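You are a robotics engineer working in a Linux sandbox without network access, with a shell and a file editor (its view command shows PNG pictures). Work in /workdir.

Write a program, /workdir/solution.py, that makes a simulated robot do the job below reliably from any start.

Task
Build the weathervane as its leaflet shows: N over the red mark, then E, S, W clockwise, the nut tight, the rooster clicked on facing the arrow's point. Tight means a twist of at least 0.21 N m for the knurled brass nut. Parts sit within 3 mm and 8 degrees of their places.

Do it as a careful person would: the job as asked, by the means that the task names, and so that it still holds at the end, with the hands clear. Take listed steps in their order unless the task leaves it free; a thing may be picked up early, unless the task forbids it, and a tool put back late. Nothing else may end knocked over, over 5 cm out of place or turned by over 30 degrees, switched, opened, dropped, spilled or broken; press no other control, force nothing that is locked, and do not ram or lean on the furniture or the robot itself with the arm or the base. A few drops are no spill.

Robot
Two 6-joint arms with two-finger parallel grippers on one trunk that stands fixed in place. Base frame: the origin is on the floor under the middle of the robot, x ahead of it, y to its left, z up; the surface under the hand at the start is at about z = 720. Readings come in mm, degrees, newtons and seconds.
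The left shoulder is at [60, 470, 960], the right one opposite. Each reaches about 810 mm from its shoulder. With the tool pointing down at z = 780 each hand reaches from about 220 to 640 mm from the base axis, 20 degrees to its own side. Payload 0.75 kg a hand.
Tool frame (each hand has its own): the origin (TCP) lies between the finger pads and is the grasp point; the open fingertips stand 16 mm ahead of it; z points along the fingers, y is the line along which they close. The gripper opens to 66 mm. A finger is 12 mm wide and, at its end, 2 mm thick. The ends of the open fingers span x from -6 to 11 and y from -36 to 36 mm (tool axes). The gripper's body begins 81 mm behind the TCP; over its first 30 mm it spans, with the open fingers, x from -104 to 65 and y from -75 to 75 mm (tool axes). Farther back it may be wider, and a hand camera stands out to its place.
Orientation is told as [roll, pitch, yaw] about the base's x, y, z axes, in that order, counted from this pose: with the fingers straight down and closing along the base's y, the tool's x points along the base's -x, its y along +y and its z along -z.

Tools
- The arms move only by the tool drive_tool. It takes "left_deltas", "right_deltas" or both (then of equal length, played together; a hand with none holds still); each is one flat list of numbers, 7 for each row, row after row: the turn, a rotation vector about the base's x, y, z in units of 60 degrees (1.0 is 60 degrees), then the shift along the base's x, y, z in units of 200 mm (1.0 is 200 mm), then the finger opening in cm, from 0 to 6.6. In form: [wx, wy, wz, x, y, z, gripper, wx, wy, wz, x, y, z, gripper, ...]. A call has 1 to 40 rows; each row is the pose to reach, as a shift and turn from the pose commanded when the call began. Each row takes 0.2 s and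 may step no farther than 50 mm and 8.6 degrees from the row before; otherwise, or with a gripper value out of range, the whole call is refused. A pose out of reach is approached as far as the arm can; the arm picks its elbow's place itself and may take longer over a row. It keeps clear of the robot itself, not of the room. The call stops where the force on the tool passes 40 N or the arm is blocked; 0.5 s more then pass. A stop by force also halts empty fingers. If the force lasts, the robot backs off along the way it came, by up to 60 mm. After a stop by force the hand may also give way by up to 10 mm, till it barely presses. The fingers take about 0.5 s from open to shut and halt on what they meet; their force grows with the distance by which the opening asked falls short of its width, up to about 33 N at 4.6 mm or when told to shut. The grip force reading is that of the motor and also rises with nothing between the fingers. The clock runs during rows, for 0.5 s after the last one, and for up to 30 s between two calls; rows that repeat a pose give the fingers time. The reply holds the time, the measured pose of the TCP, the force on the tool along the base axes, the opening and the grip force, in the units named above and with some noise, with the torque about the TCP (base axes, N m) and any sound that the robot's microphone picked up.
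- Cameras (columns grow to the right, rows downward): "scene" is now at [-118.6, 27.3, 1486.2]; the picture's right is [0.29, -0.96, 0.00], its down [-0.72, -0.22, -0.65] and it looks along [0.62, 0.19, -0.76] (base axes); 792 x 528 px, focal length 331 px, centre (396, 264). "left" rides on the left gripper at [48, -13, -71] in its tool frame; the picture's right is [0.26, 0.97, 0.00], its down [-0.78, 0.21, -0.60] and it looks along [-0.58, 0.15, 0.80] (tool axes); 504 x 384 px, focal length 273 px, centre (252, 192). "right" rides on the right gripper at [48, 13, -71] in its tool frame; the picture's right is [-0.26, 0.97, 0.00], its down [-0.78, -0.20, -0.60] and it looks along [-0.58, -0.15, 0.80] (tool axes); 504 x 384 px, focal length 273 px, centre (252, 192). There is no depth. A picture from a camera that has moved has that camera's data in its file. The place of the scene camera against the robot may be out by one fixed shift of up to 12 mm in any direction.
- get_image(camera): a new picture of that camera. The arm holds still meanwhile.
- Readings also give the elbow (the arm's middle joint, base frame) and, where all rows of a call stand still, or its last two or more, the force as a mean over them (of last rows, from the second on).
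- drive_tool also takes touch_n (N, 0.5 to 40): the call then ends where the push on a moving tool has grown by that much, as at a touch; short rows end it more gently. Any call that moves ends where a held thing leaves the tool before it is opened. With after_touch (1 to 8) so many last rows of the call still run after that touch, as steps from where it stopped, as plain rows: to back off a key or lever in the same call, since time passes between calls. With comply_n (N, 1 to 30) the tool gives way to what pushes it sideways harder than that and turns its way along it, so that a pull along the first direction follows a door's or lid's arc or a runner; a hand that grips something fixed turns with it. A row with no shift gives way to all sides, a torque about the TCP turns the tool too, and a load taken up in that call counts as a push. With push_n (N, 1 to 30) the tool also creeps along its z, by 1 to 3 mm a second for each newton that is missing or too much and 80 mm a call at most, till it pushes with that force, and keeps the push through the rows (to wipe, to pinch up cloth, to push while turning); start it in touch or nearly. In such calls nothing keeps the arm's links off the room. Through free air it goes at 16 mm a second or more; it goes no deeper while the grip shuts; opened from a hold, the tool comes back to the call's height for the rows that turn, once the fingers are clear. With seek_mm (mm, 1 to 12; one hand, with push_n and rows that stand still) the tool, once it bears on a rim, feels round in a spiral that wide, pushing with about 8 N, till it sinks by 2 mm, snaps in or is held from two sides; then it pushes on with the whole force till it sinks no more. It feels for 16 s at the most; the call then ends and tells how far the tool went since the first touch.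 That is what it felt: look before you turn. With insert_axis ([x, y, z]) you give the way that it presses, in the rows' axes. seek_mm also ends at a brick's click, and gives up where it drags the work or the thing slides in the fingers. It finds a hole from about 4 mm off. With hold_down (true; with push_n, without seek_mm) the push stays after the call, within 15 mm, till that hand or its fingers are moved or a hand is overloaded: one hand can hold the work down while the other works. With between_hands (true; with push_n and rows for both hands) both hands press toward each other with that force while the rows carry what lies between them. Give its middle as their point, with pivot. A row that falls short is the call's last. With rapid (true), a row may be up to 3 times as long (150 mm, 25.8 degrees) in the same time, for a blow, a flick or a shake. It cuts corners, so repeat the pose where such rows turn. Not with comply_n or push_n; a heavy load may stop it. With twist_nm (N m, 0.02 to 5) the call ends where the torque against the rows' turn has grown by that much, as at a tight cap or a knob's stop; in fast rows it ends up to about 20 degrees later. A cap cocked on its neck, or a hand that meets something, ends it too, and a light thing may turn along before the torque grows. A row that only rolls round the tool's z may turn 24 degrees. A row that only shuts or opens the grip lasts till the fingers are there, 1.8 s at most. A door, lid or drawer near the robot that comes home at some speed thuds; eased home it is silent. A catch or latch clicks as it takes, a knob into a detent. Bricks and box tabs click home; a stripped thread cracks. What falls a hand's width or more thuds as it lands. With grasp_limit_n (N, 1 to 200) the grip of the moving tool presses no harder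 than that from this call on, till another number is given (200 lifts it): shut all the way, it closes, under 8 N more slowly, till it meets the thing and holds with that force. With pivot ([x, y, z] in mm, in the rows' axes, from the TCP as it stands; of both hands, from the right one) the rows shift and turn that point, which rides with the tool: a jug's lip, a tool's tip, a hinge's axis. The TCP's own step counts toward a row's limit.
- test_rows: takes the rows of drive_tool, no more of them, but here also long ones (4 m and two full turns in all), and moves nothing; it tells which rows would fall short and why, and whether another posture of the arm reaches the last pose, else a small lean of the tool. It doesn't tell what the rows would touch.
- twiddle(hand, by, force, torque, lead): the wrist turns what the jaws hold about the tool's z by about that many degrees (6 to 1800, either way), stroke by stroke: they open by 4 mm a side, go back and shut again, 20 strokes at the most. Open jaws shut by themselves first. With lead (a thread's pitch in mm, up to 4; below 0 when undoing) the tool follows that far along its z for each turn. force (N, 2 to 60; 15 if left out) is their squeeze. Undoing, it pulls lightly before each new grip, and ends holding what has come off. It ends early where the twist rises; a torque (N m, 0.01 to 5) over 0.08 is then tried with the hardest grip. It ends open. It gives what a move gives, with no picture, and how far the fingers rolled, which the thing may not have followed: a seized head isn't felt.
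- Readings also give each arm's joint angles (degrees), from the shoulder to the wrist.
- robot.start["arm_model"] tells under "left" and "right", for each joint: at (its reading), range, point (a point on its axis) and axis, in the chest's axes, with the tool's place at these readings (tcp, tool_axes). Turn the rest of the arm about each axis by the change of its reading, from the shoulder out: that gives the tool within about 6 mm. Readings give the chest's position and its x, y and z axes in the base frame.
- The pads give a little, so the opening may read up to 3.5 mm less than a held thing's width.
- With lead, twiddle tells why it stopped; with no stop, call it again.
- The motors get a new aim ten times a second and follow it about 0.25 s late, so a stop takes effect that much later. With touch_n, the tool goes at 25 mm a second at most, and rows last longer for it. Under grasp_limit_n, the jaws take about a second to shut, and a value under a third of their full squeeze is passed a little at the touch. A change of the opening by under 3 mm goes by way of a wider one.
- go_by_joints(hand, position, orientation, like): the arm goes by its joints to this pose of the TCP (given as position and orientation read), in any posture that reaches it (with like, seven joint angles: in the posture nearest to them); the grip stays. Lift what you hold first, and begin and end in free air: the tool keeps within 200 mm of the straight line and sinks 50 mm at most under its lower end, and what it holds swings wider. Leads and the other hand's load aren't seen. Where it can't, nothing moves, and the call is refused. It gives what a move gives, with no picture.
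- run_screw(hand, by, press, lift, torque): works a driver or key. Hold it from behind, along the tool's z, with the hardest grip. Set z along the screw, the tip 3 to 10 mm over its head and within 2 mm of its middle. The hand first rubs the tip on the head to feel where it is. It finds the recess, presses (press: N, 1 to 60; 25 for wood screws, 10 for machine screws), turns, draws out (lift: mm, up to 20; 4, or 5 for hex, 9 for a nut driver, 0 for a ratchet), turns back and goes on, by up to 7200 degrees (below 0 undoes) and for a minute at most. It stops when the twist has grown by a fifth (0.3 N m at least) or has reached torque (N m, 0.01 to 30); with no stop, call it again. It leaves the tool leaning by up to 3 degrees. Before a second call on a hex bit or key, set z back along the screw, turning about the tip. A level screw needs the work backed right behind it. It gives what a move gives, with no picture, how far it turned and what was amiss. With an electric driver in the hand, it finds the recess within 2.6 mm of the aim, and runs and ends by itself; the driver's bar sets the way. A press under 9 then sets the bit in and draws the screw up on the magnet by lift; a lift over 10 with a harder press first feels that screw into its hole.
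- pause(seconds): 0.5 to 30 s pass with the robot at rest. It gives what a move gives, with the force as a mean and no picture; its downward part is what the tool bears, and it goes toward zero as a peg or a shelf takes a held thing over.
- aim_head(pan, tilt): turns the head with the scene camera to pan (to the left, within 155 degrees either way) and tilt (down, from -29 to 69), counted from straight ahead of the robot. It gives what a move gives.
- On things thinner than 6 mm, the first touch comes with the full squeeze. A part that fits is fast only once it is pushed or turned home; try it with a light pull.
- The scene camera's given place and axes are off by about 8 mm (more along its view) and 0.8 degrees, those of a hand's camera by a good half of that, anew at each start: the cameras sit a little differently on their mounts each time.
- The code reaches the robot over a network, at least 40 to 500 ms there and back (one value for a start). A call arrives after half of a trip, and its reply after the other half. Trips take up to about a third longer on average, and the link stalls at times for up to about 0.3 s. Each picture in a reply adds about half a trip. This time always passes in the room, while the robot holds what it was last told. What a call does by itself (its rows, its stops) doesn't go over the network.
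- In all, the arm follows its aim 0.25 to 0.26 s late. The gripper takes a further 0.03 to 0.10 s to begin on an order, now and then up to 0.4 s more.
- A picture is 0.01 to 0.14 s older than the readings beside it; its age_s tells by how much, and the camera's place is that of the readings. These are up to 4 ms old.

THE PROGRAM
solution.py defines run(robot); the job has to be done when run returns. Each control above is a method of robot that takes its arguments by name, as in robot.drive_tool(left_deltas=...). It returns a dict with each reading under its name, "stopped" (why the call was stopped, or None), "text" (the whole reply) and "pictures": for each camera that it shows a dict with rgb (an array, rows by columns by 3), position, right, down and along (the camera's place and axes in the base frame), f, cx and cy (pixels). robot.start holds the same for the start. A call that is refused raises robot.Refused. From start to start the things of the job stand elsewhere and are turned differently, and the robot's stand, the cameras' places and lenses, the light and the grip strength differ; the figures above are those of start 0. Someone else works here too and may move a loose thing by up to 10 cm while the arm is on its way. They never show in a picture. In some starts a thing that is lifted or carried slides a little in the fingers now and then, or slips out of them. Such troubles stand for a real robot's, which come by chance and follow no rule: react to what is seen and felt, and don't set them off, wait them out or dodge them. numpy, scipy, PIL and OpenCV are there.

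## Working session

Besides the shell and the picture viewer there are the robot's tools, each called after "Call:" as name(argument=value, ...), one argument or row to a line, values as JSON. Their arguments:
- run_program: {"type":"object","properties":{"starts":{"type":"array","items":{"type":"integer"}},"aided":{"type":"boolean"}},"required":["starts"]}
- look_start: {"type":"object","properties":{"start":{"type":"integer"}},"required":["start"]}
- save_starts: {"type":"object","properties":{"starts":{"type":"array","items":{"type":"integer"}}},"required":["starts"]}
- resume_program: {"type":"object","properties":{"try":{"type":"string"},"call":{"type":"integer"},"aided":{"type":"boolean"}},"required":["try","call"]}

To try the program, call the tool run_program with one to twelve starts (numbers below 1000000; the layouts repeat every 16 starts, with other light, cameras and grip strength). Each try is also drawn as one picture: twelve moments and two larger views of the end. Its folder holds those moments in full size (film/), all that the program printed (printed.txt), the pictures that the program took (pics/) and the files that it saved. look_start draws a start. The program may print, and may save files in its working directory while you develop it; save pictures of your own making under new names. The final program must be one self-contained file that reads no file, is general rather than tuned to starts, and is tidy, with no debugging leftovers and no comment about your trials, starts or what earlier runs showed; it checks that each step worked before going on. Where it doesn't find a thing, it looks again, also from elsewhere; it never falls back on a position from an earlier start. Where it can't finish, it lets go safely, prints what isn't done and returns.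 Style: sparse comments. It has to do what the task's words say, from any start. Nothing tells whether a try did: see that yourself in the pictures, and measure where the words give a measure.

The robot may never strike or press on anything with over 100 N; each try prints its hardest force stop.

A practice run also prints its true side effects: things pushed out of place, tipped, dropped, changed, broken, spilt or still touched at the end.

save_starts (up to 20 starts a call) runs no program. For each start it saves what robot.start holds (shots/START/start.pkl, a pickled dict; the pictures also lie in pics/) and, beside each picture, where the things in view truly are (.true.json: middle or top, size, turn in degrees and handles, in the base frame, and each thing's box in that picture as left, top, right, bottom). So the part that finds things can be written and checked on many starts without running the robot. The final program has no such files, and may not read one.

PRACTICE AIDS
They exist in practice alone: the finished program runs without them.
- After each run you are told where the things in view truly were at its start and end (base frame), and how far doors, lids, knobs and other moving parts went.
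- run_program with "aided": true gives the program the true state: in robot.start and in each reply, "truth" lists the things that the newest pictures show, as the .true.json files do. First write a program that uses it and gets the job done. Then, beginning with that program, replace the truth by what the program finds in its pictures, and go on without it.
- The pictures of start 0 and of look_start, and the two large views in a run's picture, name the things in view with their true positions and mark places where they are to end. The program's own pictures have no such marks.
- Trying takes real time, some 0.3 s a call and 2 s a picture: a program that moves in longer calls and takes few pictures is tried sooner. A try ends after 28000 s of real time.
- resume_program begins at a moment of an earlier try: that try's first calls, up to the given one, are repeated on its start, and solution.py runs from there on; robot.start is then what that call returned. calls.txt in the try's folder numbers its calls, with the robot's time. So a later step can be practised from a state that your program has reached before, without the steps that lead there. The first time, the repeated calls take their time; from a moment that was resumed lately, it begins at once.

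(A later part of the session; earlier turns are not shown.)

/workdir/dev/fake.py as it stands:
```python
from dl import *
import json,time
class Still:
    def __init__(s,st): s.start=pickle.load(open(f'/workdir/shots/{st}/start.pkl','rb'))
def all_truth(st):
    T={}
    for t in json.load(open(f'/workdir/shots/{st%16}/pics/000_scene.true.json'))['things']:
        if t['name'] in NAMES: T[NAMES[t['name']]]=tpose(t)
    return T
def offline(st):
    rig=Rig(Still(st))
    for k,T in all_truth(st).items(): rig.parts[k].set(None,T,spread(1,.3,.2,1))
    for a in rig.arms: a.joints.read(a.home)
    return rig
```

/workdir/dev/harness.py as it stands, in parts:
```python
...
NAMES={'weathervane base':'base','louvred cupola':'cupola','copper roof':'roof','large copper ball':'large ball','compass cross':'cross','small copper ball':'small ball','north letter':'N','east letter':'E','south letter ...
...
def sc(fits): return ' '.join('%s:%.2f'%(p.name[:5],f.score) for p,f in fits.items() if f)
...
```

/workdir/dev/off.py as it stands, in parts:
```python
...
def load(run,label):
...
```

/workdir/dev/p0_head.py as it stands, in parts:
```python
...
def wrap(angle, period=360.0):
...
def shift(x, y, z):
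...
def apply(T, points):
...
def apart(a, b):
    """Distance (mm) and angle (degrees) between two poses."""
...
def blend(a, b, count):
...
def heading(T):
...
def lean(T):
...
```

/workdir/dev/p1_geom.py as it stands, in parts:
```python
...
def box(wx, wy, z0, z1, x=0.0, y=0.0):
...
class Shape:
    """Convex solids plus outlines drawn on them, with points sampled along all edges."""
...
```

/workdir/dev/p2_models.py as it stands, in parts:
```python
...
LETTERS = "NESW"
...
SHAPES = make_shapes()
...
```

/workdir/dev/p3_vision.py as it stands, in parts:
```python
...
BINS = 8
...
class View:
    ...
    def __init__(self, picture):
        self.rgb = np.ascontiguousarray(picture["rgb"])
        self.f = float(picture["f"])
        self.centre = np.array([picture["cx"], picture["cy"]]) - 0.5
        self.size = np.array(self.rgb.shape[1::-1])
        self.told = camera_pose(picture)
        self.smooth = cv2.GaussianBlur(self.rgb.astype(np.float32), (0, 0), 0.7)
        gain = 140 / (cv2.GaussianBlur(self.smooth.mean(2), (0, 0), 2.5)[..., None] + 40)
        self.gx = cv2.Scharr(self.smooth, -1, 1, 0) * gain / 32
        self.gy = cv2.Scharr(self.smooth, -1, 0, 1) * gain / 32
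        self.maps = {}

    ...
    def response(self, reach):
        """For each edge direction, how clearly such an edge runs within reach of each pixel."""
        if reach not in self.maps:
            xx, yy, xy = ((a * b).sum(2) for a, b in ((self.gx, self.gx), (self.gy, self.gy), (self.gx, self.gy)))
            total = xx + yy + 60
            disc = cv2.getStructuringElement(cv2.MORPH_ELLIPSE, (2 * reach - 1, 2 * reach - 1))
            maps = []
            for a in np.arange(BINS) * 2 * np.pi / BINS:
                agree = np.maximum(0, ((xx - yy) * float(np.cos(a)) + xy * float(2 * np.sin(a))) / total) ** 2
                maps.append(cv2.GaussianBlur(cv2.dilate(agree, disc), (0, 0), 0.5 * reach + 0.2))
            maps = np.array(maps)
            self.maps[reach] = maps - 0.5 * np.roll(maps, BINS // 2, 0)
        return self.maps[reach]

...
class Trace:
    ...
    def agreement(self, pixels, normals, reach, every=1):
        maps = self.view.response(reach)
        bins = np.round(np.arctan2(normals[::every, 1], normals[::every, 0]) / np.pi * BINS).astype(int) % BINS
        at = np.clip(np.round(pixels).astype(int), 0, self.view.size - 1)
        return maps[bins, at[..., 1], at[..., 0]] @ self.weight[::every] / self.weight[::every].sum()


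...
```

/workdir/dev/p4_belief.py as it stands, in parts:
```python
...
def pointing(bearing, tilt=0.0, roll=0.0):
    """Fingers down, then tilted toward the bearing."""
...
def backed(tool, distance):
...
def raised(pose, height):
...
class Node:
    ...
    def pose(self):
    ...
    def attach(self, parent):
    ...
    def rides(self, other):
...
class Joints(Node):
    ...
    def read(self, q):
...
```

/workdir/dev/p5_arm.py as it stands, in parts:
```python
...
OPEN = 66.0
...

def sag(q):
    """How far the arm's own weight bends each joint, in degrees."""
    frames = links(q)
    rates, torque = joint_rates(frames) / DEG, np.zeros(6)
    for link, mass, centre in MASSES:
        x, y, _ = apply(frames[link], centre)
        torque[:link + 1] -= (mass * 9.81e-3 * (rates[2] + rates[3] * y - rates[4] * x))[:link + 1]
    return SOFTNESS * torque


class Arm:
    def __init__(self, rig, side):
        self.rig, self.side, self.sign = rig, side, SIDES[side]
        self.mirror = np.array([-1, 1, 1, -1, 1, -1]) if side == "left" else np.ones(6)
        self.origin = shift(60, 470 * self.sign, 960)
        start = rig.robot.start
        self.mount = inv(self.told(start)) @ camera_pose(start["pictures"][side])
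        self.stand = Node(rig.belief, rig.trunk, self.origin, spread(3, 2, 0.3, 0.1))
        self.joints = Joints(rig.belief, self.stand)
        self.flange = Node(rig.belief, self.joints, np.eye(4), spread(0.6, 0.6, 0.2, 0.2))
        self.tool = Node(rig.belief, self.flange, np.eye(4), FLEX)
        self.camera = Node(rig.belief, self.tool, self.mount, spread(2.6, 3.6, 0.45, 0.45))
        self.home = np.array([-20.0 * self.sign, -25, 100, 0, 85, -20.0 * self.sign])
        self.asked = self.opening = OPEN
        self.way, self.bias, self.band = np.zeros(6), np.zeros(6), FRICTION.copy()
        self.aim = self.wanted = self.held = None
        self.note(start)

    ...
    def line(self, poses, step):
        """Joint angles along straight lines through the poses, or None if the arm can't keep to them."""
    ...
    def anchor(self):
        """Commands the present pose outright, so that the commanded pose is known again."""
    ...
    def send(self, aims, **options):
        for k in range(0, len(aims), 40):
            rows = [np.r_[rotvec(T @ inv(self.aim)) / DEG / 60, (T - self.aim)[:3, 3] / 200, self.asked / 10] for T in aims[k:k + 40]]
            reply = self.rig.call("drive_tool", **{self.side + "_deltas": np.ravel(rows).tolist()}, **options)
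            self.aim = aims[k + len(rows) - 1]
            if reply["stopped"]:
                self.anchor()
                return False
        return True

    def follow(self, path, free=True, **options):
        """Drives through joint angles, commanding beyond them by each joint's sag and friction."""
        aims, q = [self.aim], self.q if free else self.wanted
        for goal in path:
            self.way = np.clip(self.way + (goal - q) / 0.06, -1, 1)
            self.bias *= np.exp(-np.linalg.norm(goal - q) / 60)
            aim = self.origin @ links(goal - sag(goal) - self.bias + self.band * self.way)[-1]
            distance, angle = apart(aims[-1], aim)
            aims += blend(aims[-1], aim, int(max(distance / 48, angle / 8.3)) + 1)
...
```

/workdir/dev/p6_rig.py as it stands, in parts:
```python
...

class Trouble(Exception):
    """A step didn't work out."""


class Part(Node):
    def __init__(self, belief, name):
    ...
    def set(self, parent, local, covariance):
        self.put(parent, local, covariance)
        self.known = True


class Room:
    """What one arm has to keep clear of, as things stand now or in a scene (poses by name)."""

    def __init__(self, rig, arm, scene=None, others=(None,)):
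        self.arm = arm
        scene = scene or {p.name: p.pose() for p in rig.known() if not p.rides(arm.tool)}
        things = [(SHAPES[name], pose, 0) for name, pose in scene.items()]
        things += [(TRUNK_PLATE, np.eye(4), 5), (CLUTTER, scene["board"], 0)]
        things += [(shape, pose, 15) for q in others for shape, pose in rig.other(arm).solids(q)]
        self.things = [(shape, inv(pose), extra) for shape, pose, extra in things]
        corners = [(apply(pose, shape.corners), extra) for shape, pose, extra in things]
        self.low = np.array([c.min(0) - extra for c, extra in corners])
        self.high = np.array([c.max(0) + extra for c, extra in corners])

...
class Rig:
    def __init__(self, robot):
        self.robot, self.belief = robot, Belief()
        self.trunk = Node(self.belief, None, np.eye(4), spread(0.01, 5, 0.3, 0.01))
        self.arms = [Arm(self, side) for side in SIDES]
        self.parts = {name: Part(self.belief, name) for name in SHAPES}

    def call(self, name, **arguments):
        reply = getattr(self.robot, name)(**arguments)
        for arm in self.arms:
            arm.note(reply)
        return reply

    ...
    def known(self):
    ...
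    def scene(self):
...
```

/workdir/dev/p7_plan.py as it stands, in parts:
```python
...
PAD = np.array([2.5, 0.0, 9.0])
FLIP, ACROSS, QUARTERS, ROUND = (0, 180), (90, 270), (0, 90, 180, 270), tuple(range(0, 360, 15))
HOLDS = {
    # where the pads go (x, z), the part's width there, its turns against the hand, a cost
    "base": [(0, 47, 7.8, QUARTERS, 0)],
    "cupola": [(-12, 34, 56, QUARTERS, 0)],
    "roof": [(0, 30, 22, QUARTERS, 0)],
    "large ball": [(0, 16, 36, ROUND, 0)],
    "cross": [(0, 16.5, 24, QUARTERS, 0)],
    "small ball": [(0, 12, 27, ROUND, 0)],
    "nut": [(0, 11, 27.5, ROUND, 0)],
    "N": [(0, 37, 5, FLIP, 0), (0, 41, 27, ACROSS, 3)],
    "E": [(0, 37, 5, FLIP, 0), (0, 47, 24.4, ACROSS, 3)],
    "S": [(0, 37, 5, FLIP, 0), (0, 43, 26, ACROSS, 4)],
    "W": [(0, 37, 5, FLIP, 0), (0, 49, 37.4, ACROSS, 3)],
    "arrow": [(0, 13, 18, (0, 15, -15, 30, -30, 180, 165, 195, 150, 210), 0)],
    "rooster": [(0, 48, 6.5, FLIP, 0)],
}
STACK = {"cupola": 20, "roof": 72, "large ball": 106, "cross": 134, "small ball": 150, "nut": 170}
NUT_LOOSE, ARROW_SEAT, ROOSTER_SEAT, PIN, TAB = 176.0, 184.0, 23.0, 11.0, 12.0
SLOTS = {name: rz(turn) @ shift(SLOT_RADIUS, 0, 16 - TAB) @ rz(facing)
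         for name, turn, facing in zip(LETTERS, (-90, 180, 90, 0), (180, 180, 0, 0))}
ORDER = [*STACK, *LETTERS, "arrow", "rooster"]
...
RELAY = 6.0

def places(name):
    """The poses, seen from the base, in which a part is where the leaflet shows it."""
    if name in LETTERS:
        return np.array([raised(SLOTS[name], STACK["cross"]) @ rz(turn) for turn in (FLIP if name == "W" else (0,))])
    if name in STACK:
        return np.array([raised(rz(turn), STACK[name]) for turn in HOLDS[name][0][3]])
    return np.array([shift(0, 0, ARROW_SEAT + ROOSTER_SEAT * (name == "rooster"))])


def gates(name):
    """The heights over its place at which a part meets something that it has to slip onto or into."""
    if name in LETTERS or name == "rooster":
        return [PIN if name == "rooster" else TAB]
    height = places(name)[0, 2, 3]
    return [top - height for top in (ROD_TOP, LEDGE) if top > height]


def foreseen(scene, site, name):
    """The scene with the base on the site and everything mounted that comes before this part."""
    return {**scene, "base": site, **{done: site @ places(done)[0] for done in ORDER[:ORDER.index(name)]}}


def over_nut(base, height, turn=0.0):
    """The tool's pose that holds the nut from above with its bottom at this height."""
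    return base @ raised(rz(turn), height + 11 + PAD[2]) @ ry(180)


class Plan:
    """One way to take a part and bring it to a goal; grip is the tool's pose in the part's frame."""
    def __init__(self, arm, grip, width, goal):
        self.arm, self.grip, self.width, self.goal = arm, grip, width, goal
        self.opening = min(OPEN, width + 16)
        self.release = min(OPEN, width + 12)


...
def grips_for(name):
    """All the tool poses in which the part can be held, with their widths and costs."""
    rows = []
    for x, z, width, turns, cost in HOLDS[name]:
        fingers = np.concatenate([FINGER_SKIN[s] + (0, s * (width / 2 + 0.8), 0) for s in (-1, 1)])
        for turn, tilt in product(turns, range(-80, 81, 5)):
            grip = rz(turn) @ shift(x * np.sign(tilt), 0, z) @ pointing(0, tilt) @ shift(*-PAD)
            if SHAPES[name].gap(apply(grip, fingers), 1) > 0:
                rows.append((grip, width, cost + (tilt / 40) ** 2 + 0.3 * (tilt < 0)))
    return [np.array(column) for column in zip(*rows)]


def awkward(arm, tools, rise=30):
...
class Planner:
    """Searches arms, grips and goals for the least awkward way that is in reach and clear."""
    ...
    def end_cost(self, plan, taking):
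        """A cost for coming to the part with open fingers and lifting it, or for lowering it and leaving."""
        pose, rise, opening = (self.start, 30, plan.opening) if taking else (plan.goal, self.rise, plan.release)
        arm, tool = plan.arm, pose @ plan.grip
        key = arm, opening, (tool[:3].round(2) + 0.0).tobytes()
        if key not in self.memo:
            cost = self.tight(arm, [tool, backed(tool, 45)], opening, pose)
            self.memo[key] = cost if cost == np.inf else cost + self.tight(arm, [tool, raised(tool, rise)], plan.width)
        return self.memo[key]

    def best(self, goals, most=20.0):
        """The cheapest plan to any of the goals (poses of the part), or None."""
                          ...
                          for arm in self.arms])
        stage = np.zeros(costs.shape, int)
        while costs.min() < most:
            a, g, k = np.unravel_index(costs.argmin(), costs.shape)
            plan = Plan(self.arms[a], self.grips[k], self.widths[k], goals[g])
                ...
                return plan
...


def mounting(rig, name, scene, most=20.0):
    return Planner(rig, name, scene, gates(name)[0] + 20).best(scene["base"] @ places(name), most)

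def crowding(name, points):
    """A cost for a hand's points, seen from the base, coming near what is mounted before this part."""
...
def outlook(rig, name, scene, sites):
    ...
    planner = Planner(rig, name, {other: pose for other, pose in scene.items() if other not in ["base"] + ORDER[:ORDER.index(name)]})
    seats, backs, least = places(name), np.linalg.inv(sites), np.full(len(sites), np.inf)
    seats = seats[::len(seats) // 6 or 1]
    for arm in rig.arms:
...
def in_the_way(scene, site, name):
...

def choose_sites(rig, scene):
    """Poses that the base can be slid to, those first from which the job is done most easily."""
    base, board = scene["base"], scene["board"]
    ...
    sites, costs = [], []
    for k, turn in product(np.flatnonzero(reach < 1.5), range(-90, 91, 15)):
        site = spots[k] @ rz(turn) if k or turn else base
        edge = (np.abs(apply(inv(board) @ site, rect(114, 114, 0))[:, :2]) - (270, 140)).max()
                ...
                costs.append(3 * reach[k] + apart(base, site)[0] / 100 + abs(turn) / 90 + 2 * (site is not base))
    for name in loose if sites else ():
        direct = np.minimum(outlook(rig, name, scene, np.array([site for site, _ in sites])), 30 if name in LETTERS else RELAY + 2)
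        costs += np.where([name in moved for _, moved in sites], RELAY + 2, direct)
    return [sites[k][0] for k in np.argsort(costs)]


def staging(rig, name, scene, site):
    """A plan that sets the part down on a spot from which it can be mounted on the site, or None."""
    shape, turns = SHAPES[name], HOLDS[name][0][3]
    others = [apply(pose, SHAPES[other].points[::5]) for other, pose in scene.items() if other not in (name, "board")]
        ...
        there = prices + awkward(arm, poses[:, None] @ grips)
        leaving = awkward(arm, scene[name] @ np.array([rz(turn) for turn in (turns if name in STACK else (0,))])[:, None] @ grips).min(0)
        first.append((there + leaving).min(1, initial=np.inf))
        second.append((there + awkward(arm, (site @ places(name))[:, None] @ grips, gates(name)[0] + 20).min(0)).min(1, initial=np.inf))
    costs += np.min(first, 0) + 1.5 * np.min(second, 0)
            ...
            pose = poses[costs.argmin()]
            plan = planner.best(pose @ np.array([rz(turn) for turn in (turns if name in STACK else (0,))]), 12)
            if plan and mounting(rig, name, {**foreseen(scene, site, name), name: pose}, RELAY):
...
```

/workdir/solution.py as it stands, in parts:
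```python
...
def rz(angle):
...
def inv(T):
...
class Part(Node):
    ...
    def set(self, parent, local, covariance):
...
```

```bash
cd /workdir/dev; python3 - <<'E'
from fake import *
import json
for st in range(16):
    th=json.load(open(f'/workdir/shots/{st}/pics/000_scene.true.json'))['things']
    T=all_truth(st); b=T['board']
    print(st,[ (NAMES[t['name']],t['tilt'],(inv(b)@T[NAMES[t['name']]])[:2,3].round().tolist(),t['foot_top_z'],t['centre'][2]) for t in th if t['name'] in NAMES and t['tilt']>=1], [k for k in SHAPES if k not in T])
print([t for t in th if t['name'] not in NAMES][:3]); print([t for t in th if 'nut' in t['name'] or 'arrow' in t['name']])
for st in (4,6,8,9,10,13,3):
    rig=offline(st); sc=rig.scene(); pl=Planner(rig,'arrow',sc); out=[]
    for arm in rig.arms:
        c=pl.costs+awkward(arm,pl.start@pl.grips)
        cc=[(c[k]+pl.end_cost(Plan(arm,pl.grips[k],pl.widths[k],None),True),k) for k in np.flatnonzero(c<20)]
        cc=sorted(x for x in cc if x[0]<20)
        out.append('%s %d/%d %s'%(arm.side,len(cc),(c<20).sum(),[(round(a,1),round(180-lean(pl.grips[k]))) for a,k in cc[:3]]))
    print(st,out)
E
tail -40 ../runs/016_start7/printed.txt | cut -c1-400
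```

```text
0 [] []
1 [] []
2 [] []
3 [] []
4 [] []
5 [('roof', 7, [-239.0, 177.0], [720.0, 763.0], 742.0)] []
6 [('roof', 7, [-232.0, 174.0], [720.0, 764.0], 742.0), ('nut', 53, [197.0, -146.0], [713.0, 751.0], 732.0)] []
7 [('roof', 8, [-229.0, 184.0], [720.0, 767.0], 743.0)] []
8 [('roof', 6, [-224.0, 148.0], [723.0, 767.0], 745.0)] []
9 [] []
10 [('roof', 5, [-223.0, 156.0], [724.0, 765.0], 745.0)] []
11 [] []
12 [('nut', 16, [281.0, -107.0], [717.0, 741.0], 729.0)] []
13 [] []
14 [('roof', 3, [-242.0, 201.0], [720.0, 759.0], 740.0), ('small ball', 19, [283.0, -34.0], [717.0, 747.0], 732.0)] []
15 [('small ball', 20, [282.0, -60.0], [717.0, 748.0], 732.0)] []
[{'name': 'single flag base', 'centre': [470.0, 364.0, 741.0], 'size': [80.0, 64.0, 42.0], 'yaw': -45.0, 'tilt': 0, 'foot_top_z': [720.0, 762.0], 'box': [379, 208, 415, 241]}]
[{'name': 'vane arrow', 'centre': [583.0, 88.0, 746.0], 'size': [188.0, 18.0, 34.0], 'yaw': -45.0, 'tilt': 0, 'foot_top_z': [729.0, 762.0], 'box': [478, 220, 544, 241]}, {'name': 'knurled brass nut', 'centre': [310.0, 129.0, 736.0], 'size': [28.0, 28.0, 14.0], 'yaw': 119.0, 'tilt': 0, 'foot_top_z': [729.0, 743.0], 'box': [450, 301, 463, 314]}]
4 ['left 0/35 []', 'right 0/131 []']
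6 ['left 0/8 []', 'right 2/31 [(np.float64(6.0), 50), (np.float64(6.1), 45)]']
8 ['left 0/57 []', 'right 0/160 []']
9 ['left 0/0 []', 'right 0/0 []']
10 ['left 0/14 []', 'right 0/56 []']
13 ['left 0/31 []', 'right 0/0 []']
3 ['left 0/0 []', 'right 119/153 [(np.float64(0.0), 0), (np.float64(0.0), 0), (np.float64(0.0), 0)]']
[-0.2 -0.1  0.2  1.1 -0.1  2.3] [ 1.5  2.8 -4.9 -0.  -0.2 -0. ] [-0.2 -2.2  1.8  0.2  0.1 -0. ]
[ 0.1  0.3  0.2  0.1 -1.5 -0.1] [ 2.5 -0.5 -7.5  0.   0.  -0. ] [-1.9 -1.2  3.6  0.1  0.2  0. ]
[27 p11 63s 81r] == mark boot
[33 p13 78s 98r] took base right tilt 50 base:0.61 err [ 0.6 -0.4  0.4] calls 4 open 7.8 7.8 base:0.63 in hand [ 0.2 -0.5  0.   0.5  0.2  1.1]
[34 p13 82s 106r] drag [-14.9  12.1] 2.023720487035604 [15.7, 16.4, -13.0]
[35 p13 84s 109r] drag [-4.1  4.1] 1.2947608544820923 [1.0, -27.1, 2.9]
[36 p13 85s 112r] drag [-4.1  4.2] 0.900703999903044 [10.5, 6.2, -2.6]
[37 p13 86s 114r] drag [ 3.7 -3.5] -0.5080970935756 [1.7, -27.3, 3.1]
[41 p14 91s 123r] base left base:0.65 base true [345.0, 33.0, 831.0] yaw -92.0 tilt 0 z [729.0, 934.0] (345.1 31.4 729.4 y-90.7 l0.0)
[41 p14 91s 123r] == mark base
[50 p16 115s 153r] took nut right tilt -10 nut:0.65 err [-0.2  0.2 -0.8] calls 7 open 26.8 26.8 nut:0.71 in hand [ 0.6 -0.3  0.5 -0.2  0.8 -2.3]
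[55 p18 134s 179r] over [-0.4  0.6 44.5 -0.2 -0.1  0.2] base:0.77 nut:0.59 rod:0.80 | base:0.65 nut:0.66 rod:0.54 [-2.8  2.5 44.8  0.5 -0.7  0.4]
[63 p20 142s 192r] near False [ 0.  -1.1 23.   0.1  0.7  0.1] base:0.79 nut:0.57 rod:0.79 | base:0.69 nut:0.71 rod:0.73 [-1.6 -0.7 23.6  0.3  0.3 -0.2]
[63 p20 142s 192r] == mark nut_near
[66 p20 146s 199r] gate 23 True [-0.1  0.1 27.9  0.4  0.5 -0.1] [ 1.1 -0.4 15.8  0.1  0.1  0. ]
[67 p20 149s 204r] down [ 1.7  0.1 -5.2 -0.2 -0.2  0.1] [-6.5, -13.2, -3.6] nut true [345.0, 32.0, 912.0] yaw 107.0 tilt 0 z [905.0, 919.0]
[72 p22 154s 214r] left base:0.78 nut:0.55 rod:0.77 | base:0.66 nut:0.76 rod:0.49 [ 0.8  0.1 -5.6  1.7 -1.9 -0.6] nut true [346.0, 33.0, 912.0] yaw 107.0 tilt 0 z [905.0, 919.0] base true [345.0, 32.0, 831.0] yaw -92.0 tilt 0 z [729.0, 934.0]
[72 p22 154s 214r] == mark nut
[77 p24 175s 237r] screw left 0.0070349425498546034 [-56.2  34.6  57.5  -1.3  87.4   2.2] base:0.74 nut:0.44 rod:0.73 | base:0.73 nut:0.72 rod:0.75 176.36681828371013
[82 p24 183s 243r] centred [ 1.1  0.   4.2  0.1  0.9 -0.1] [-56.4  36.5  62.2  -1.3  82.1   2.3]
[82 p24 183s 243r] == mark screw0
   !! 83 twiddle the arm has no room for the strokes ['fingers rolled: 153.0', 'strokes: 5', 'stopped: the arm has no room for the strokes']
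['t: 214.4', 'fingers rolled: 153.0', 'strokes: 5', 'stopped: the arm has no room for the strokes'] 26.2 [-56.5  36.7  62.   -1.1  81.9 156.7]
[86 p26 215s 292r] turned [ -0.5  -0.8 189.3] base:0.75 nut:0.49 rod:0.73 | base:0.74 nut:0.73 rod:0.82 174.271886898229 nut true [345.0, 33.0, 911.0] yaw -51.0 tilt 0 z [904.0, 918.0] base true [345.0, 33.0, 831.0] yaw -92.0 tilt 0 z [729.0, 934.0]
[86 p26 215s 292r] centred [  0.1   0.1   3.3   0.9   0.3 154.4] [-56.5  36.7  62.   -1.   82.  156.9]
[86 p26 215s 292r] == mark screw1
   !! 87 twiddle the arm has no room for the strokes ['fingers rolled: 3.0', 'strokes: 3', 'stopped: the arm has no room for the strokes']
['t: 243.6', 'fingers rolled: 3.0', 'strokes: 3', 'stopped: the arm has no room for the strokes'] 27.0 [-56.9  36.7  62.4  -0.3  81.6 166.6]
[90 p28 244s 339r] turned [  0.1  -0.5 188.3] base:0.76 nut:0.46 rod:0.76 | base:0.75 nut:0.70 rod:0.82 172.72278653668047 nut true [345.0, 33.0, 911.0] yaw -52.0 tilt 0 z [904.0, 918.0] base true [345.0, 33.0, 831.0] yaw -92.0 tilt 0 z [729.0, 934.0]
```

```bash
cd /workdir/dev; cp p7_plan.py old_p7.txt; python3 - <<'E'
s=open('p7_plan.py').read()
a=s.index('HOLDS = {'); b=s.index('STACK = ')
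s=s[:a]+'''HOLDS = {
    # where the pads go (x, z), the part's width there, its turns against the hand, a cost
    "base": [(0, 47, 7.8, QUARTERS, 0), (0, 65, 7.8, QUARTERS, 1.5)],
    "cupola": [(0, 34, 56, QUARTERS, 0)],
    "roof": [(0, 30, 22, QUARTERS, 0)],
    "large ball": [(0, 16, 36, ROUND, 0)],
    "cross": [(0, 16.5, 24, QUARTERS, 0)],
    "small ball": [(0, 12, 27, ROUND, 0)],
    "nut": [(0, 11, 27.5, ROUND, 0)],
    "N": [(0, 37, 5, FLIP, 0), (0, 41, 27, ACROSS, 3)],
    "E": [(0, 37, 5, FLIP, 0), (0, 47, 24.4, ACROSS, 3)],
    "S": [(0, 37, 5, FLIP, 0), (0, 43, 26, ACROSS, 4)],
    "W": [(0, 37, 5, FLIP, 0), (0, 49, 37.4, ACROSS, 3)],
    "arrow": [(0, 13, 18, (0, 15, -15, 30, -30, 180, 165, 195, 150, 210), 0), (0, 32.5, 5.5, ROUND, 4)]
             + [(x, 19, 5, FLIP, 2 + abs(x) / 25) for x in (-50, -25, 25, 50, 72)],
    "rooster": [(0, 48, 6.5, FLIP, 0), (0, 58, 6.5, FLIP, 1.5)],
}
SYMMETRY = {name: HOLDS[name][0][3] for name in ("cupola", "roof", "large ball", "cross", "small ball", "nut", "W")}
'''+s[b:]
a=s.index('def places('); b=s.index('def gates(')
s=s[:a]+'''def alike(name, pose):
    """The poses in which the part looks the same as in this one."""
    return pose @ np.array([rz(turn) for turn in SYMMETRY.get(name, (0,))])


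def place(name):
    """Where the leaflet shows a part, seen from the base."""
    if name in LETTERS:
        return raised(SLOTS[name], STACK["cross"])
    return shift(0, 0, STACK.get(name, ARROW_SEAT + ROOSTER_SEAT * (name == "rooster")))


def seat(name, scene):
    """Where a part has to go, given how the part that carries it stands."""
    if name in LETTERS:
        return scene["cross"] @ rz(90 * round(wrap(heading(scene["base"]) - heading(scene["cross"])) / 90)) @ SLOTS[name]
    return raised(scene["arrow"], ROOSTER_SEAT) if name == "rooster" else scene["base"] @ place(name)


'''+s[b:]
s=s.replace('height = places(name)[0, 2, 3]','height = place(name)[2, 3]').replace('site @ places(done)[0]','site @ place(done)')
s=s.replace('''        self.opening = min(OPEN, width + 16)
        self.release = min(OPEN, width + 12)
''','''        self.opening = min(OPEN, width + 13)
''')
s=s.replace('''grip = rz(turn) @ shift(x * np.sign(tilt), 0, z) @ pointing(0, tilt) @ shift(*-PAD)''','''inset = 12 * np.sign(tilt) * (name == "cupola")
            grip = shift(x, 0, z) @ rz(turn) @ shift(-inset, 0, 0) @ pointing(0, tilt) @ shift(*-PAD)''')
s=s.replace('''pose, rise, opening = (self.start, 30, plan.opening) if taking else (plan.goal, self.rise, plan.release)
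        arm, tool = plan.arm, pose @ plan.grip
        key = arm, opening, (tool[:3].round(2) + 0.0).tobytes()''','''pose, rise = (self.start, 30) if taking else (plan.goal, self.rise)
        arm, tool = plan.arm, pose @ plan.grip
        key = arm, plan.width, (tool[:3].round(2) + 0.0).tobytes()''').replace('[tool, backed(tool, 45)], opening, pose)','[tool, backed(tool, 45)], plan.opening, pose)')
s=s.replace('''def best(self, goals, most=20.0):''','''def best(self, goals, most=30.0, extra=0.0):''').replace('''        stage = np.zeros(costs.shape, int)
''','''        costs += np.reshape(extra, (-1, 1))
        stage = np.zeros(costs.shape, int)
''')
a=s.index('def mounting('); b=s.index('def crowding(')
s=s[:a]+'''def mounting(rig, name, scene, most=30.0):
    """The arrow may go on pointing any way, as it can be turned on its pin afterwards."""
    planner, goal = Planner(rig, name, scene, gates(name)[0] + 20), seat(name, scene)
    if name == "arrow":
        return planner.best(np.array([goal @ rz(turn) for turn in ROUND]), most, 3.5 * np.sign(ROUND))
    return planner.best(alike(name, goal), most)


'''+s[b:]
s=s.replace('''seats, backs, least = places(name), np.linalg.inv(sites), np.full(len(sites), np.inf)
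''','''seats, backs, least = alike(name, place(name)), np.linalg.inv(sites), np.full(len(sites), np.inf)
''')
s=s.replace("for name in loose if sites else ():\n","for name in set(loose) - {\"arrow\"} if sites else ():\n")
s=s.replace("shape, turns = SHAPES[name], HOLDS[name][0][3]","shape, turns = SHAPES[name], SYMMETRY.get(name)")
s=s.replace("scene[name] @ np.array([rz(turn) for turn in (turns if name in STACK else (0,))])[:, None] @ grips","alike(name, scene[name])[:, None] @ grips")
s=s.replace("(site @ places(name))[:, None] @ grips","alike(name, site @ place(name))[:, None] @ grips")
s=s.replace("planner.best(pose @ np.array([rz(turn) for turn in (turns if name in STACK else (0,))]), 12)","planner.best(alike(name, pose), 16)")
open('p7_plan.py','w').write(s)
E
cat > t4.py <<'E'
from fake import *
def ds(p): return 'NONE' if not p else '%s%d w%.0f x%.0f(%.1f)'%(p.arm.side[0].upper(),round(180-lean(p.grip)),p.width,apply(p.grip,PAD)[0],p.cost)
if __name__=='__main__':
  for st in eval(sys.argv[1]):
    rig=offline(st); sc=rig.scene(); t0=time.time()
    S=choose_sites(rig,sc); site=S[0]; t1=time.time()
    p=mounting(rig,'arrow',foreseen(sc,site,'arrow')); r=mounting(rig,'rooster',foreseen(sc,site,'rooster'))
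    print(st,site[:2,3].round(),round(heading(site)),'arrow',ds(p),p and round(wrap(heading(p.goal)-heading(site))),'rooster',ds(r),'%.0f %.0f'%(t1-t0,time.time()-t1),flush=True)
E
export OMP_NUM_THREADS=1; (python3 t4.py "(4,6,8)" & python3 t4.py "(9,10,13)"; wait)
```

```text
9 [490. 200.] -120 arrow R50 w5 x72(6.1) 0 rooster L25 w6 x0(4.2) 34 2
4 [460. 170.] -30 arrow L20 w6 x0(4.7) 0 rooster L30 w6 x0(-0.0) 37 2
10 [304. 106.] -33 arrow R25 w18 x0(3.3) 120 rooster NONE 31 1
6 [458. 131.] -103 arrow R45 w5 x25(3.8) 0 rooster R60 w6 x0(1.7) 30 1
8 [331.   9.] -164 arrow R10 w6 x0(3.5) 0 rooster R15 w6 x0(-0.5) 33 1
13 [318. 120.] 0 arrow L40 w18 x0(4.3) 30 rooster NONE 35 1
```

```bash
cd /workdir/dev; python3 - <<'E'
s=open('p7_plan.py').read()
s=s.replace('''def choose_sites(rig, scene):
    """Poses that the base can be slid to, those first from which the job is done most easily."""''','''def rate_sites(rig, scene):
    """Poses that the base can be slid to, and roughly what the job would cost there."""''')
s=s.replace('''    return [sites[k][0] for k in np.argsort(costs)]
''','''    return [site for site, _ in sites], np.array(costs)
''')
s+='''

def sliding(rig, scene, site):
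    plan = Planner(rig, "base", scene, 10).best(site[None])
    return plan if plan and plan.arm.line([scene["base"] @ plan.grip, site @ plan.grip], 16) is not None else None


def easiest_letter(rig, names, scene):
    plans = [(mounting(rig, name, scene), name) for name in names]
    return min(plans, key=lambda option: option[0].cost if option[0] else np.inf)


def rehearse(rig, scene, site):
    """What building on the site would cost, and which parts would first have to be set elsewhere."""
    scene, relays = dict(scene), []
    cost, ahead, letters = 0.0, foreseen(scene, site, "N"), [name for name in LETTERS if name in scene]
    while letters:
        plan, name = easiest_letter(rig, letters, ahead)
        if plan is None:
            return 1000 + 100 * len(letters), []
        cost, ahead[name] = cost + plan.cost, plan.goal
        letters.remove(name)
    for name in [name for name in ORDER if name in scene and name not in LETTERS]:
        plan = None if in_the_way(scene, site, name) else mounting(rig, name, foreseen(scene, site, name), 16)
        relay = staging(rig, name, scene, site) if plan is None or plan.cost > RELAY + 3 else None
        if relay:
            scene[name] = relay.goal
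            relays.append(name)
        cost += RELAY + 2 if relay else plan.cost if plan else 100
    return cost + 1000 * (site is not scene["base"] and sliding(rig, scene, site) is None), relays


def choose_site(rig, scene):
    """Where on the board to build, so that the arms can do every step, and which parts to move first."""
    (sites, costs), tried = rate_sites(rig, scene), []
    while len(tried) < min(len(sites), 14) and (len(tried) < 2 or min(tried)[0] > 45 + 3 * len(tried)):
        k = costs.argmin()
        cost, relays = rehearse(rig, scene, sites[k])
        tried.append((cost + 2 * (sites[k] is not scene["base"]), k, relays))
        costs += [8 * math.exp(-(d / 35) ** 2 - (a / 25) ** 2) for d, a in (apart(sites[k], site) for site in sites)]
    _, k, relays = min(tried, default=(0, None, []))
    return scene["base"] if k is None else sites[k], relays
'''
open('p7_plan.py','w').write(s)
E
cat > t1.py <<'E'
from t4 import *
import dl
_r=dl.rehearse
def reh(rig,scene,site):
    t=time.time(); c=_r(rig,scene,site); LOG.append('%s/%d:%.0f%s %.0fs'%((inv(scene['board'])@site)[:2,3].round().astype(int),wrap(heading(site)-heading(scene['base'])),c[0],c[1] or '',time.time()-t)); return c
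dl.rehearse=reh
for st in eval(sys.argv[1]):
    rig=offline(st); sc=rig.scene(); out=[]; t0=time.time(); LOG=[]
    site,relays=choose_site(rig,sc); t1=time.time(); b=sc['board']
    out.append('site %s turn %s d=%s'%((inv(b)@site)[:2,3].round(),round(wrap(heading(site)-heading(sc['base']))),[round(np.hypot(site[0,3]-60,site[1,3]-470*s)) for s in (1,-1)]))
    for name in relays:
        p=staging(rig,name,sc,site); out.append('RELAY %s %s'%(name,p and (ds(p),(inv(b)@p.goal)[:2,3].round())))
        if p: sc[name]=p.goal
    p=sliding(rig,sc,site); out.append('drag %s |'%(ds(p)))
    for name in ORDER:
        p=mounting(rig,name,foreseen(sc,site,name))
        out.append('%s %s'%(name[:3],ds(p).replace(' x0','').replace(' x-0','')))
    print(st,'%.0fs'%(t1-t0),LOG,'\n    ',' '.join(out),flush=True)
E
export OMP_NUM_THREADS=1; (timeout 570 python3 t1.py "range(0,16,2)" > /tmp/a.txt & timeout 570 python3 t1.py "range(1,16,2)" > /tmp/b.txt; wait); cat /tmp/a.txt /tmp/b.txt
```

```text
0 54s ["[  0 -60]/-75:1011['nut'] 13s", "[-40 -20]/-59:18['cross'] 12s"] 
     site [-40. -20.] turn -60 d=[540, 621] RELAY cross ('L0 w24 x0(-0.4)', array([-225.,  -75.])) drag L45 w8 x0(4.4) | cup L45 w56(2.8) roo L35 w22(0.2) lar L25 w36(0.0) cro L0 w24(-0.4) sma R25 w27(1.0) nut L10 w28(0.8) N L20 w5(-0.3) E R45 w5(1.1) S R35 w5(0.6) W R5 w5(-0.6) arr R25 w18(3.3) roo R30 w6(-0.0)
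2 46s ["[-60 -80]/15:19['cross'] 8s", '[-20  20]/30:35 8s'] 
     site [-60. -80.] turn 15 d=[441, 621] RELAY cross ('L45 w24 x0(3.0)', array([-225.,  -50.])) drag L45 w8 x0(3.7) | cup L45 w56(1.8) roo L35 w22(2.1) lar R25 w36(0.0) cro L45 w24(3.7) sma L5 w27(-0.3) nut L5 w28(-0.1) N R5 w5(-0.6) E R25 w24(2.8) S L35 w5(4.0) W L15 w5(-0.4) arr L25 w18(1.7) roo L25 w6(-0.2)
4 54s ['[-60  40]/-15:4 13s', '[-60  80]/-59:1004 11s'] 
     site [-60.  40.] turn -15 d=[500, 755] drag L50 w8 x0(1.8) | cup L45 w56(1.8) roo L35 w22(0.3) lar L25 w36(0.0) cro L0 w24(-0.4) sma L0 w27(-0.6) nut L0 w28(-0.6) N L0 w5(-0.6) E L20 w5(0.0) S L15 w5(-0.5) W L5 w5(-0.6) arr L20 w6(4.7) roo L30 w6(-0.0)
6 50s ["[ 0 40]/-15:14['arrow'] 14s", "[-20  80]/0:21['rooster'] 12s"] 
     site [-0. 40.] turn -15 d=[523, 721] RELAY arrow ('R25 w5 x25(3.4)', array([   0., -100.])) drag L50 w8 x0(2.5) | cup L50 w56 x-12(1.1) roo L35 w22(0.2) lar L25 w36(0.7) cro L0 w24(-0.4) sma L40 w27(0.8) nut L5 w28(4.4) N L0 w5(-0.6) E L20 w5(-0.3) S L10 w5(-0.5) W L0 w5(-0.3) arr L5 w18(-0.4) roo R60 w6(1.7)
8 53s ["[  0 -80]/-75:1021['nut', 'arrow'] 10s", "[-20 -20]/-75:1021['small ball', 'nut'] 10s", "[  0 -60]/-29:20['nut', 'arrow'] 9s"] 
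     site [ -0. -60.] turn -30 d=[545, 560] RELAY nut ('R0 w28 x0(-0.6)', array([225., 100.])) RELAY arrow ('R0 w6 x0(3.4)', array([200.,  -0.])) drag R50 w8 x0(1.9) | cup L50 w56 x-12(1.0) roo L35 w22(0.2) lar L25 w36(0.0) cro L0 w24(-0.2) sma R5 w27(2.3) nut R10 w28(-0.3) N R15 w5(0.2) E R20 w5(-0.2) S R10 w5(1.4) W R15 w5(-0.5) arr R15 w6(3.6) roo R15 w6(-0.5)
10 39s ["[-100  -80]/-75:32['cross', 'rooster'] 9s", '[-60 -20]/-45:1100 0s'] 
     site [-100.  -80.] turn -75 d=[438, 626] RELAY cross ('L0 w24 x0(0.2)', array([-225.,    0.])) RELAY rooster ('L30 w6 x0(1.2)', array([100.,   0.])) drag L50 w8 x0(11.5) | cup L50 w56 x-12(3.4) roo L35 w22(1.1) lar R25 w36(2.4) cro L0 w24(0.1) sma L15 w27(-0.3) nut L0 w28(-0.6) N R5 w5(-0.6) E R25 w24(2.9) S R35 w5(4.6) W R20 w37(2.7) arr R25 w18(3.3) roo L15 w6(1.8)
12 54s ['[-20  20]/-60:1100 1s', '[-20  80]/0:1100 1s', "[-20 -80]/0:29['small ball'] 15s"] 
     site [-20. -80.] turn 0 d=[468, 615] RELAY small ball ('L10 w27 x0(-0.2)', array([-225.,   50.])) drag L45 w8 x0(3.7) | cup L50 w56(2.5) roo L35 w22(1.4) lar L25 w36(0.0) cro L45 w24(2.9) sma L10 w27(-0.2) nut R20 w28(-0.1) N L10 w5(2.3) E R25 w24(3.1) S L30 w5(2.2) W L10 w5(0.6) arr L25 w18(-0.2) roo L20 w6(-0.3)
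1 59s ["[-20 -20]/-75:1022['small ball', 'arrow'] 16s", "[-40 -60]/-59:19['cross', 'arrow'] 14s"] 
     site [-40. -60.] turn -60 d=[514, 600] RELAY cross ('L0 w24 x0(-0.4)', array([-225.,  -75.])) RELAY arrow ('R25 w18 x0(-0.2)', array([225., 100.])) drag L50 w8 x0(1.8) | cup L45 w56(1.8) roo L35 w22(0.2) lar R20 w36(1.2) cro L0 w24(-0.4) sma R15 w27(-0.3) nut R20 w28(0.2) N L20 w5(-0.1) E R30 w5(1.2) S R10 w5(-0.2) W R15 w5(-0.5) arr R20 w18(-0.3) roo R25 w6(-0.2)
3 54s ["[-20 -80]/0:24['cupola', 'large ball'] 8s", "[-80  80]/15:43['small ball'] 20s"] 
     site [-20. -80.] turn 0 d=[486, 613] RELAY cupola ('L0 w56 x0(-0.6)', array([-125.,  100.])) RELAY large ball ('R15 w36 x0(-0.4)', array([200., 100.])) drag L45 w8 x0(3.6) | cup L50 w56(1.3) roo L35 w22(0.2) lar R25 w36(0.0) cro L0 w24(-0.4) sma L35 w27(3.3) nut R25 w28(0.4) N L10 w5(1.0) E R40 w5(1.0) S L25 w5(0.7) W R15 w5(-0.5) arr R20 w18(0.4) roo R30 w6(-0.0)
5 71s ["[-20 -20]/-75:1009['arrow'] 12s", "[-20 -20]/-75:1009['arrow'] 12s", "[ 20 -80]/-75:1019['small ball', 'arrow'] 12s", "[-20   0]/-29:21['arrow'] 10s"] 
     site [-20.   0.] turn -30 d=[561, 618] RELAY arrow ('R25 w18 x0(-0.2)', array([225., 100.])) drag L55 w8 x0(2.2) | cup L45 w56 x-12(1.8) roo L35 w22(0.2) lar L25 w36(0.0) cro L5 w24(0.8) sma L10 w27(-0.5) nut R25 w28(0.5) N L15 w5(0.9) E R35 w5(4.0) S R25 w26(4.4) W R15 w5(-0.5) arr R20 w18(-0.2) roo R25 w6(-0.1)
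7 46s ['[  0 -80]/-75:1004 9s', '[ 20 -80]/-90:1003 8s', '[ 20 -80]/-15:4 7s'] 
     site [ 20. -80.] turn -15 d=[556, 539] drag L50 w8 x0(1.8) | cup L50 w56 x12(1.0) roo L35 w22(0.2) lar L25 w36(0.0) cro L5 w24(0.7) sma R10 w27(-0.2) nut R0 w28(-0.6) N R20 w5(0.5) E R15 w5(-0.5) S R5 w5(0.3) W R10 w5(-0.2) arr R5 w18(2.3) roo R10 w6(-0.5)
9 42s ['[-40  20]/-30:9 6s', "[ 0 40]/45:25['arrow', 'rooster'] 9s"] 
     site [-40.  20.] turn -30 d=[508, 796] drag L50 w8 x0(2.6) | cup L45 w56(1.8) roo L35 w22(0.2) lar L25 w36(0.0) cro L0 w24(-0.4) sma L0 w27(-0.6) nut L20 w28(0.2) N L0 w5(-0.6) E L20 w5(-0.3) S L10 w5(-0.5) W L5 w5(-0.6) arr R50 w5 x72(6.1) roo L25 w6(4.2)
11 49s ["[  0 -80]/-90:1016['nut', 'arrow'] 12s", "[ 20 -80]/-15:17['nut', 'arrow'] 11s"] 
     site [ 20. -80.] turn -15 d=[565, 522] RELAY nut ('L10 w28 x0(0.0)', array([-225.,    0.])) RELAY arrow ('R0 w5 x-25(3.7)', array([225., 100.])) drag L45 w8 x0(3.6) | cup L50 w56(1.0) roo L35 w22(0.2) lar L25 w36(0.0) cro L5 w24(1.4) sma L10 w27(-0.5) nut L10 w28(-0.3) N R20 w5(0.8) E R10 w5(-0.5) S R0 w5(-0.3) W R10 w5(-0.2) arr R10 w18(0.3) roo R5 w6(-0.6)
13 82s ["[-100  -60]/45:224['rooster'] 31s", "[-140  -80]/15:131['cupola', 'rooster'] 8s", "[-40 -80]/-15:31['cross', 'small ball'] 9s"] 
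     site [-40. -80.] turn -15 d=[497, 606] RELAY cross ('L25 w24 x0(5.4)', array([-225.,  -75.])) RELAY small ball ('L10 w27 x0(-0.5)', array([-225.,   25.])) drag L50 w8 x0(2.4) | cup L50 w56 x-12(3.4) roo L35 w22(0.8) lar R25 w36(0.0) cro L45 w24(2.9) sma L10 w27(-0.5) nut L10 w28(0.5) N R5 w5(-0.6) E R30 w24(3.5) S R30 w5(1.9) W L20 w5(0.4) arr L40 w18(2.3) roo L30 w6(1.5)
15 38s ['[-20  80]/-90:1100 1s', '[-40  60]/-30:1100 1s', "[-1 70]/30:47['small ball', 'arrow'] 10s"] 
     site [-1. 70.] turn 30 d=[484, 753] RELAY small ball ('R20 w27 x0(2.1)', array([  50., -100.])) RELAY arrow ('L25 w18 x0(3.4)', array([ -25., -100.])) drag L50 w8 x0(2.7) | cup L45 w56 x-12(2.7) roo L35 w22(2.3) lar L25 w36(0.0) cro L45 w24(2.9) sma L0 w27(-0.6) nut L0 w28(-0.6) N L15 w5(-0.5) E R50 w24(20.5) S L30 w5(0.9) W L10 w5(-0.5) arr L0 w18(-0.6) roo L15 w6(2.9)
```

```bash
cd /workdir/dev; python3 - <<'E'
s=open('p7_plan.py').read()
s=s.replace("range(-90, 91, 15)):\n        site","range(-60, 61, 15)):\n        site")
s=s.replace('''    cost, ahead, letters = 0.0, foreseen(scene, site, "N"), [name for name in LETTERS if name in scene]
''','''    cleared = {name: pose for name, pose in scene.items() if name not in ORDER or not in_the_way(scene, site, name)}
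    if site is not scene["base"] and not shoving(rig, "base", cleared, site):
        return 2000, []
    cost, ahead, letters = 0.0, foreseen(scene, site, "N"), [name for name in LETTERS if name in scene]
''')
s=s.replace("cost, ahead[name] = cost + plan.cost, plan.goal","cost, ahead[name] = cost + plan.cost + 3 * max(0, plan.cost - RELAY), plan.goal")
s=s.replace("""    return cost + 1000 * (site is not scene["base"] and sliding(rig, scene, site) is None), relays""","    return cost, relays")
a=s.index('def sliding('); b=s.index('def easiest_letter(')
s=s[:a]+'''def shoving(rig, name, scene, goal):
    """A plan that slides or turns a part to the goal without lifting it, or None."""
    plan = Planner(rig, name, scene, 10).best(goal[None])
    poses = [scene[name], *blend(scene[name], goal, 6)]
    return plan if plan and plan.arm.line([pose @ plan.grip for pose in poses], 16) is not None else None


'''+s[b:]
s=s.replace('''def over_nut(base, height, turn=0.0):''','''def over_nut(base, height, turn=0.0):''')
open('p7_plan.py','w').write(s)

s=open('p3_vision.py').read()
s=s.replace('''        self.smooth = cv2.GaussianBlur(self.rgb.astype(np.float32), (0, 0), 0.7)
        gain = 140 / (cv2.GaussianBlur(self.smooth.mean(2), (0, 0), 2.5)[..., None] + 40)
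        self.gx = cv2.Scharr(self.smooth, -1, 1, 0) * gain / 32
        self.gy = cv2.Scharr(self.smooth, -1, 0, 1) * gain / 32
''','''        smooth = cv2.GaussianBlur(self.rgb.astype(np.float32), (0, 0), 0.7)
        gain = 140 / (cv2.GaussianBlur(smooth.mean(2), (0, 0), 2.5)[..., None] + 40)
        self.gx = cv2.Scharr(smooth, -1, 1, 0) * gain / 32
        self.gy = cv2.Scharr(smooth, -1, 0, 1) * gain / 32
''')
s=s.replace("self.maps[reach] = maps - 0.5 * np.roll(maps, BINS // 2, 0)","self.maps[reach] = (120 * (maps - 0.5 * np.roll(maps, BINS // 2, 0))).astype(np.int8)")
s=s.replace("@ self.weight[::every] / self.weight[::every].sum()","@ self.weight[::every] / (120 * self.weight[::every].sum())")
open('p3_vision.py','w').write(s)

s=open('p5_arm.py').read()
s=s.replace('''def sag(q):''','''class Trouble(Exception):
    """A step didn't work out."""


def sag(q):''')
s=s.replace("        self.asked = self.opening = OPEN\n","        self.asked = self.opening = self.gripped = OPEN\n")
s=s.replace('''            self.aim = aims[k + len(rows) - 1]
            if reply["stopped"]:
                self.anchor()
                return False
        return True
''','''            self.aim = aims[k + len(rows) - 1]
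            if reply["stopped"]:
                self.anchor()
            self.check_hold()
            if reply["stopped"]:
                return False
        return True

    def check_hold(self):
        if self.held and self.opening < self.gripped - max(2.5, 0.25 * self.gripped):
            part, self.held = self.held, None
            part.lose()
            raise Trouble("the %s slipped out of the %s hand" % (part.name, self.side))
''')
s=s.replace('''        self.anchor()
        return reply
''','''        self.anchor()
        self.check_hold()
''')
open('p5_arm.py','w').write(s)

s=open('p6_rig.py').read()
s=s.replace('''class Trouble(Exception):
    """A step didn't work out."""


''','')
s=s.replace('''        self.known = True

''','''        self.known = True

    def lose(self):
        self.attach(None)
        self.known = self.built = False

''',1)
s=s.replace('''        scene = scene or {p.name: p.pose() for p in rig.known() if not p.rides(arm.tool)}
        things = [(SHAPES[name], pose, 0) for name, pose in scene.items()]
''','''        things = [(UNSEEN, rig.parts["board"].pose(), 0)] if rig.searching else []
        scene = scene or {p.name: p.pose() for p in rig.known() if not p.rides(arm.tool)}
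        things += [(SHAPES[name], pose, 0) for name, pose in scene.items()]
''')
s=s.replace('''for name in SHAPES}

    def call(self, name, **arguments):
        reply = getattr(self.robot, name)(**arguments)
''','''for name in SHAPES}
        self.searching, self.heard = False, ""

    def call(self, name, **arguments):
        reply = getattr(self.robot, name)(**arguments)
        self.heard += " ".join(line for line in reply["text"].splitlines() if line.startswith("heard"))
''')
open('p6_rig.py','w').write(s)
open('p2_models.py','a').write('UNSEEN = Shape([box(760, 560, 0, 105, 0, 40)], step=400)\n')
E
grep -h "heard" ../runs/016_start*/printed.txt | head; grep -n "sought" ../runs/016_start*/printed.txt | cut -c1-330 | head -8; sed -i 's/sliding(rig,sc,site)/shoving(rig,"base",sc,site)/' t1.py; ls ../runs/016_start0/pics | tail -3; cat ../runs/016_start5/printed.txt | cut -c1-260 | tail -12
```

```text
   !! 44 drive_tool None ['heard: snap']
../runs/016_start0/printed.txt:17:[68 p20 144s 196r] sought ['t: 143.4', 'the left tool went since the first touch: [0.1, 0.1, -11.5]', 'stopped in row 2 (left hand): it sank and bears again, or is held from two sides; the commanded pose is now the measured one'] [  0.3   0.7 136.6   0.2  -0.6  -0.2]
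../runs/016_start0/printed.txt:28:[100 p28 206s 292r] sought ['t: 205.6', 'the left tool went since the first touch: [-2.1, 0.7, -23.1]', 'stopped in row 2 (left hand): it sank and bears again, or is held from two sides; the commanded pose is now the measured one'] [ 1.   0.6 72.9  0.1 -2.8 -0. ]
../runs/016_start0/printed.txt:56:[205 p52 414s 669r] sought ['t: 413.1', 'the right tool went since the first touch: [3.4, 1.3, -2.2]'] [-2.1 -3.5  0.2 -0.4 -0.3  1.7]
246_left.png
247_right.json
247_right.png
  File "solution.py", line 1278, in run
    mount(rec,rig,'cross','base',[shift(0,0,18)@rz(t) for t in QUARTERS],[ROD_TOP-18,165.5-18])
    ~~~~~^^^^^^^^^^^^^^^^^^^^^^^^^^^^^^^^^^^^^^^^^^^^^^^^^^^^^^^^^^^^^^^^^^^^^^^^^^^^^^^^^^^^^^
  File "solution.py", line 1231, in mount
    o=watch(rec,rig,a,apply(host.pose()@seat,(0,0,gates[0])),[a.solver()(at(h)) for h in np.linspace(0,gates[0],3)],part,host)
  File "solution.py", line 1214, in watch
    o.asked=OPEN; rig.travel(o,q); return o
                  ~~~~~~~~~~^^^^^
  File "solution.py", line 971, in travel
    raise Trouble("the %s arm has no clear way" % arm.side)
<run_path>.Trouble: the right arm has no clear way
```

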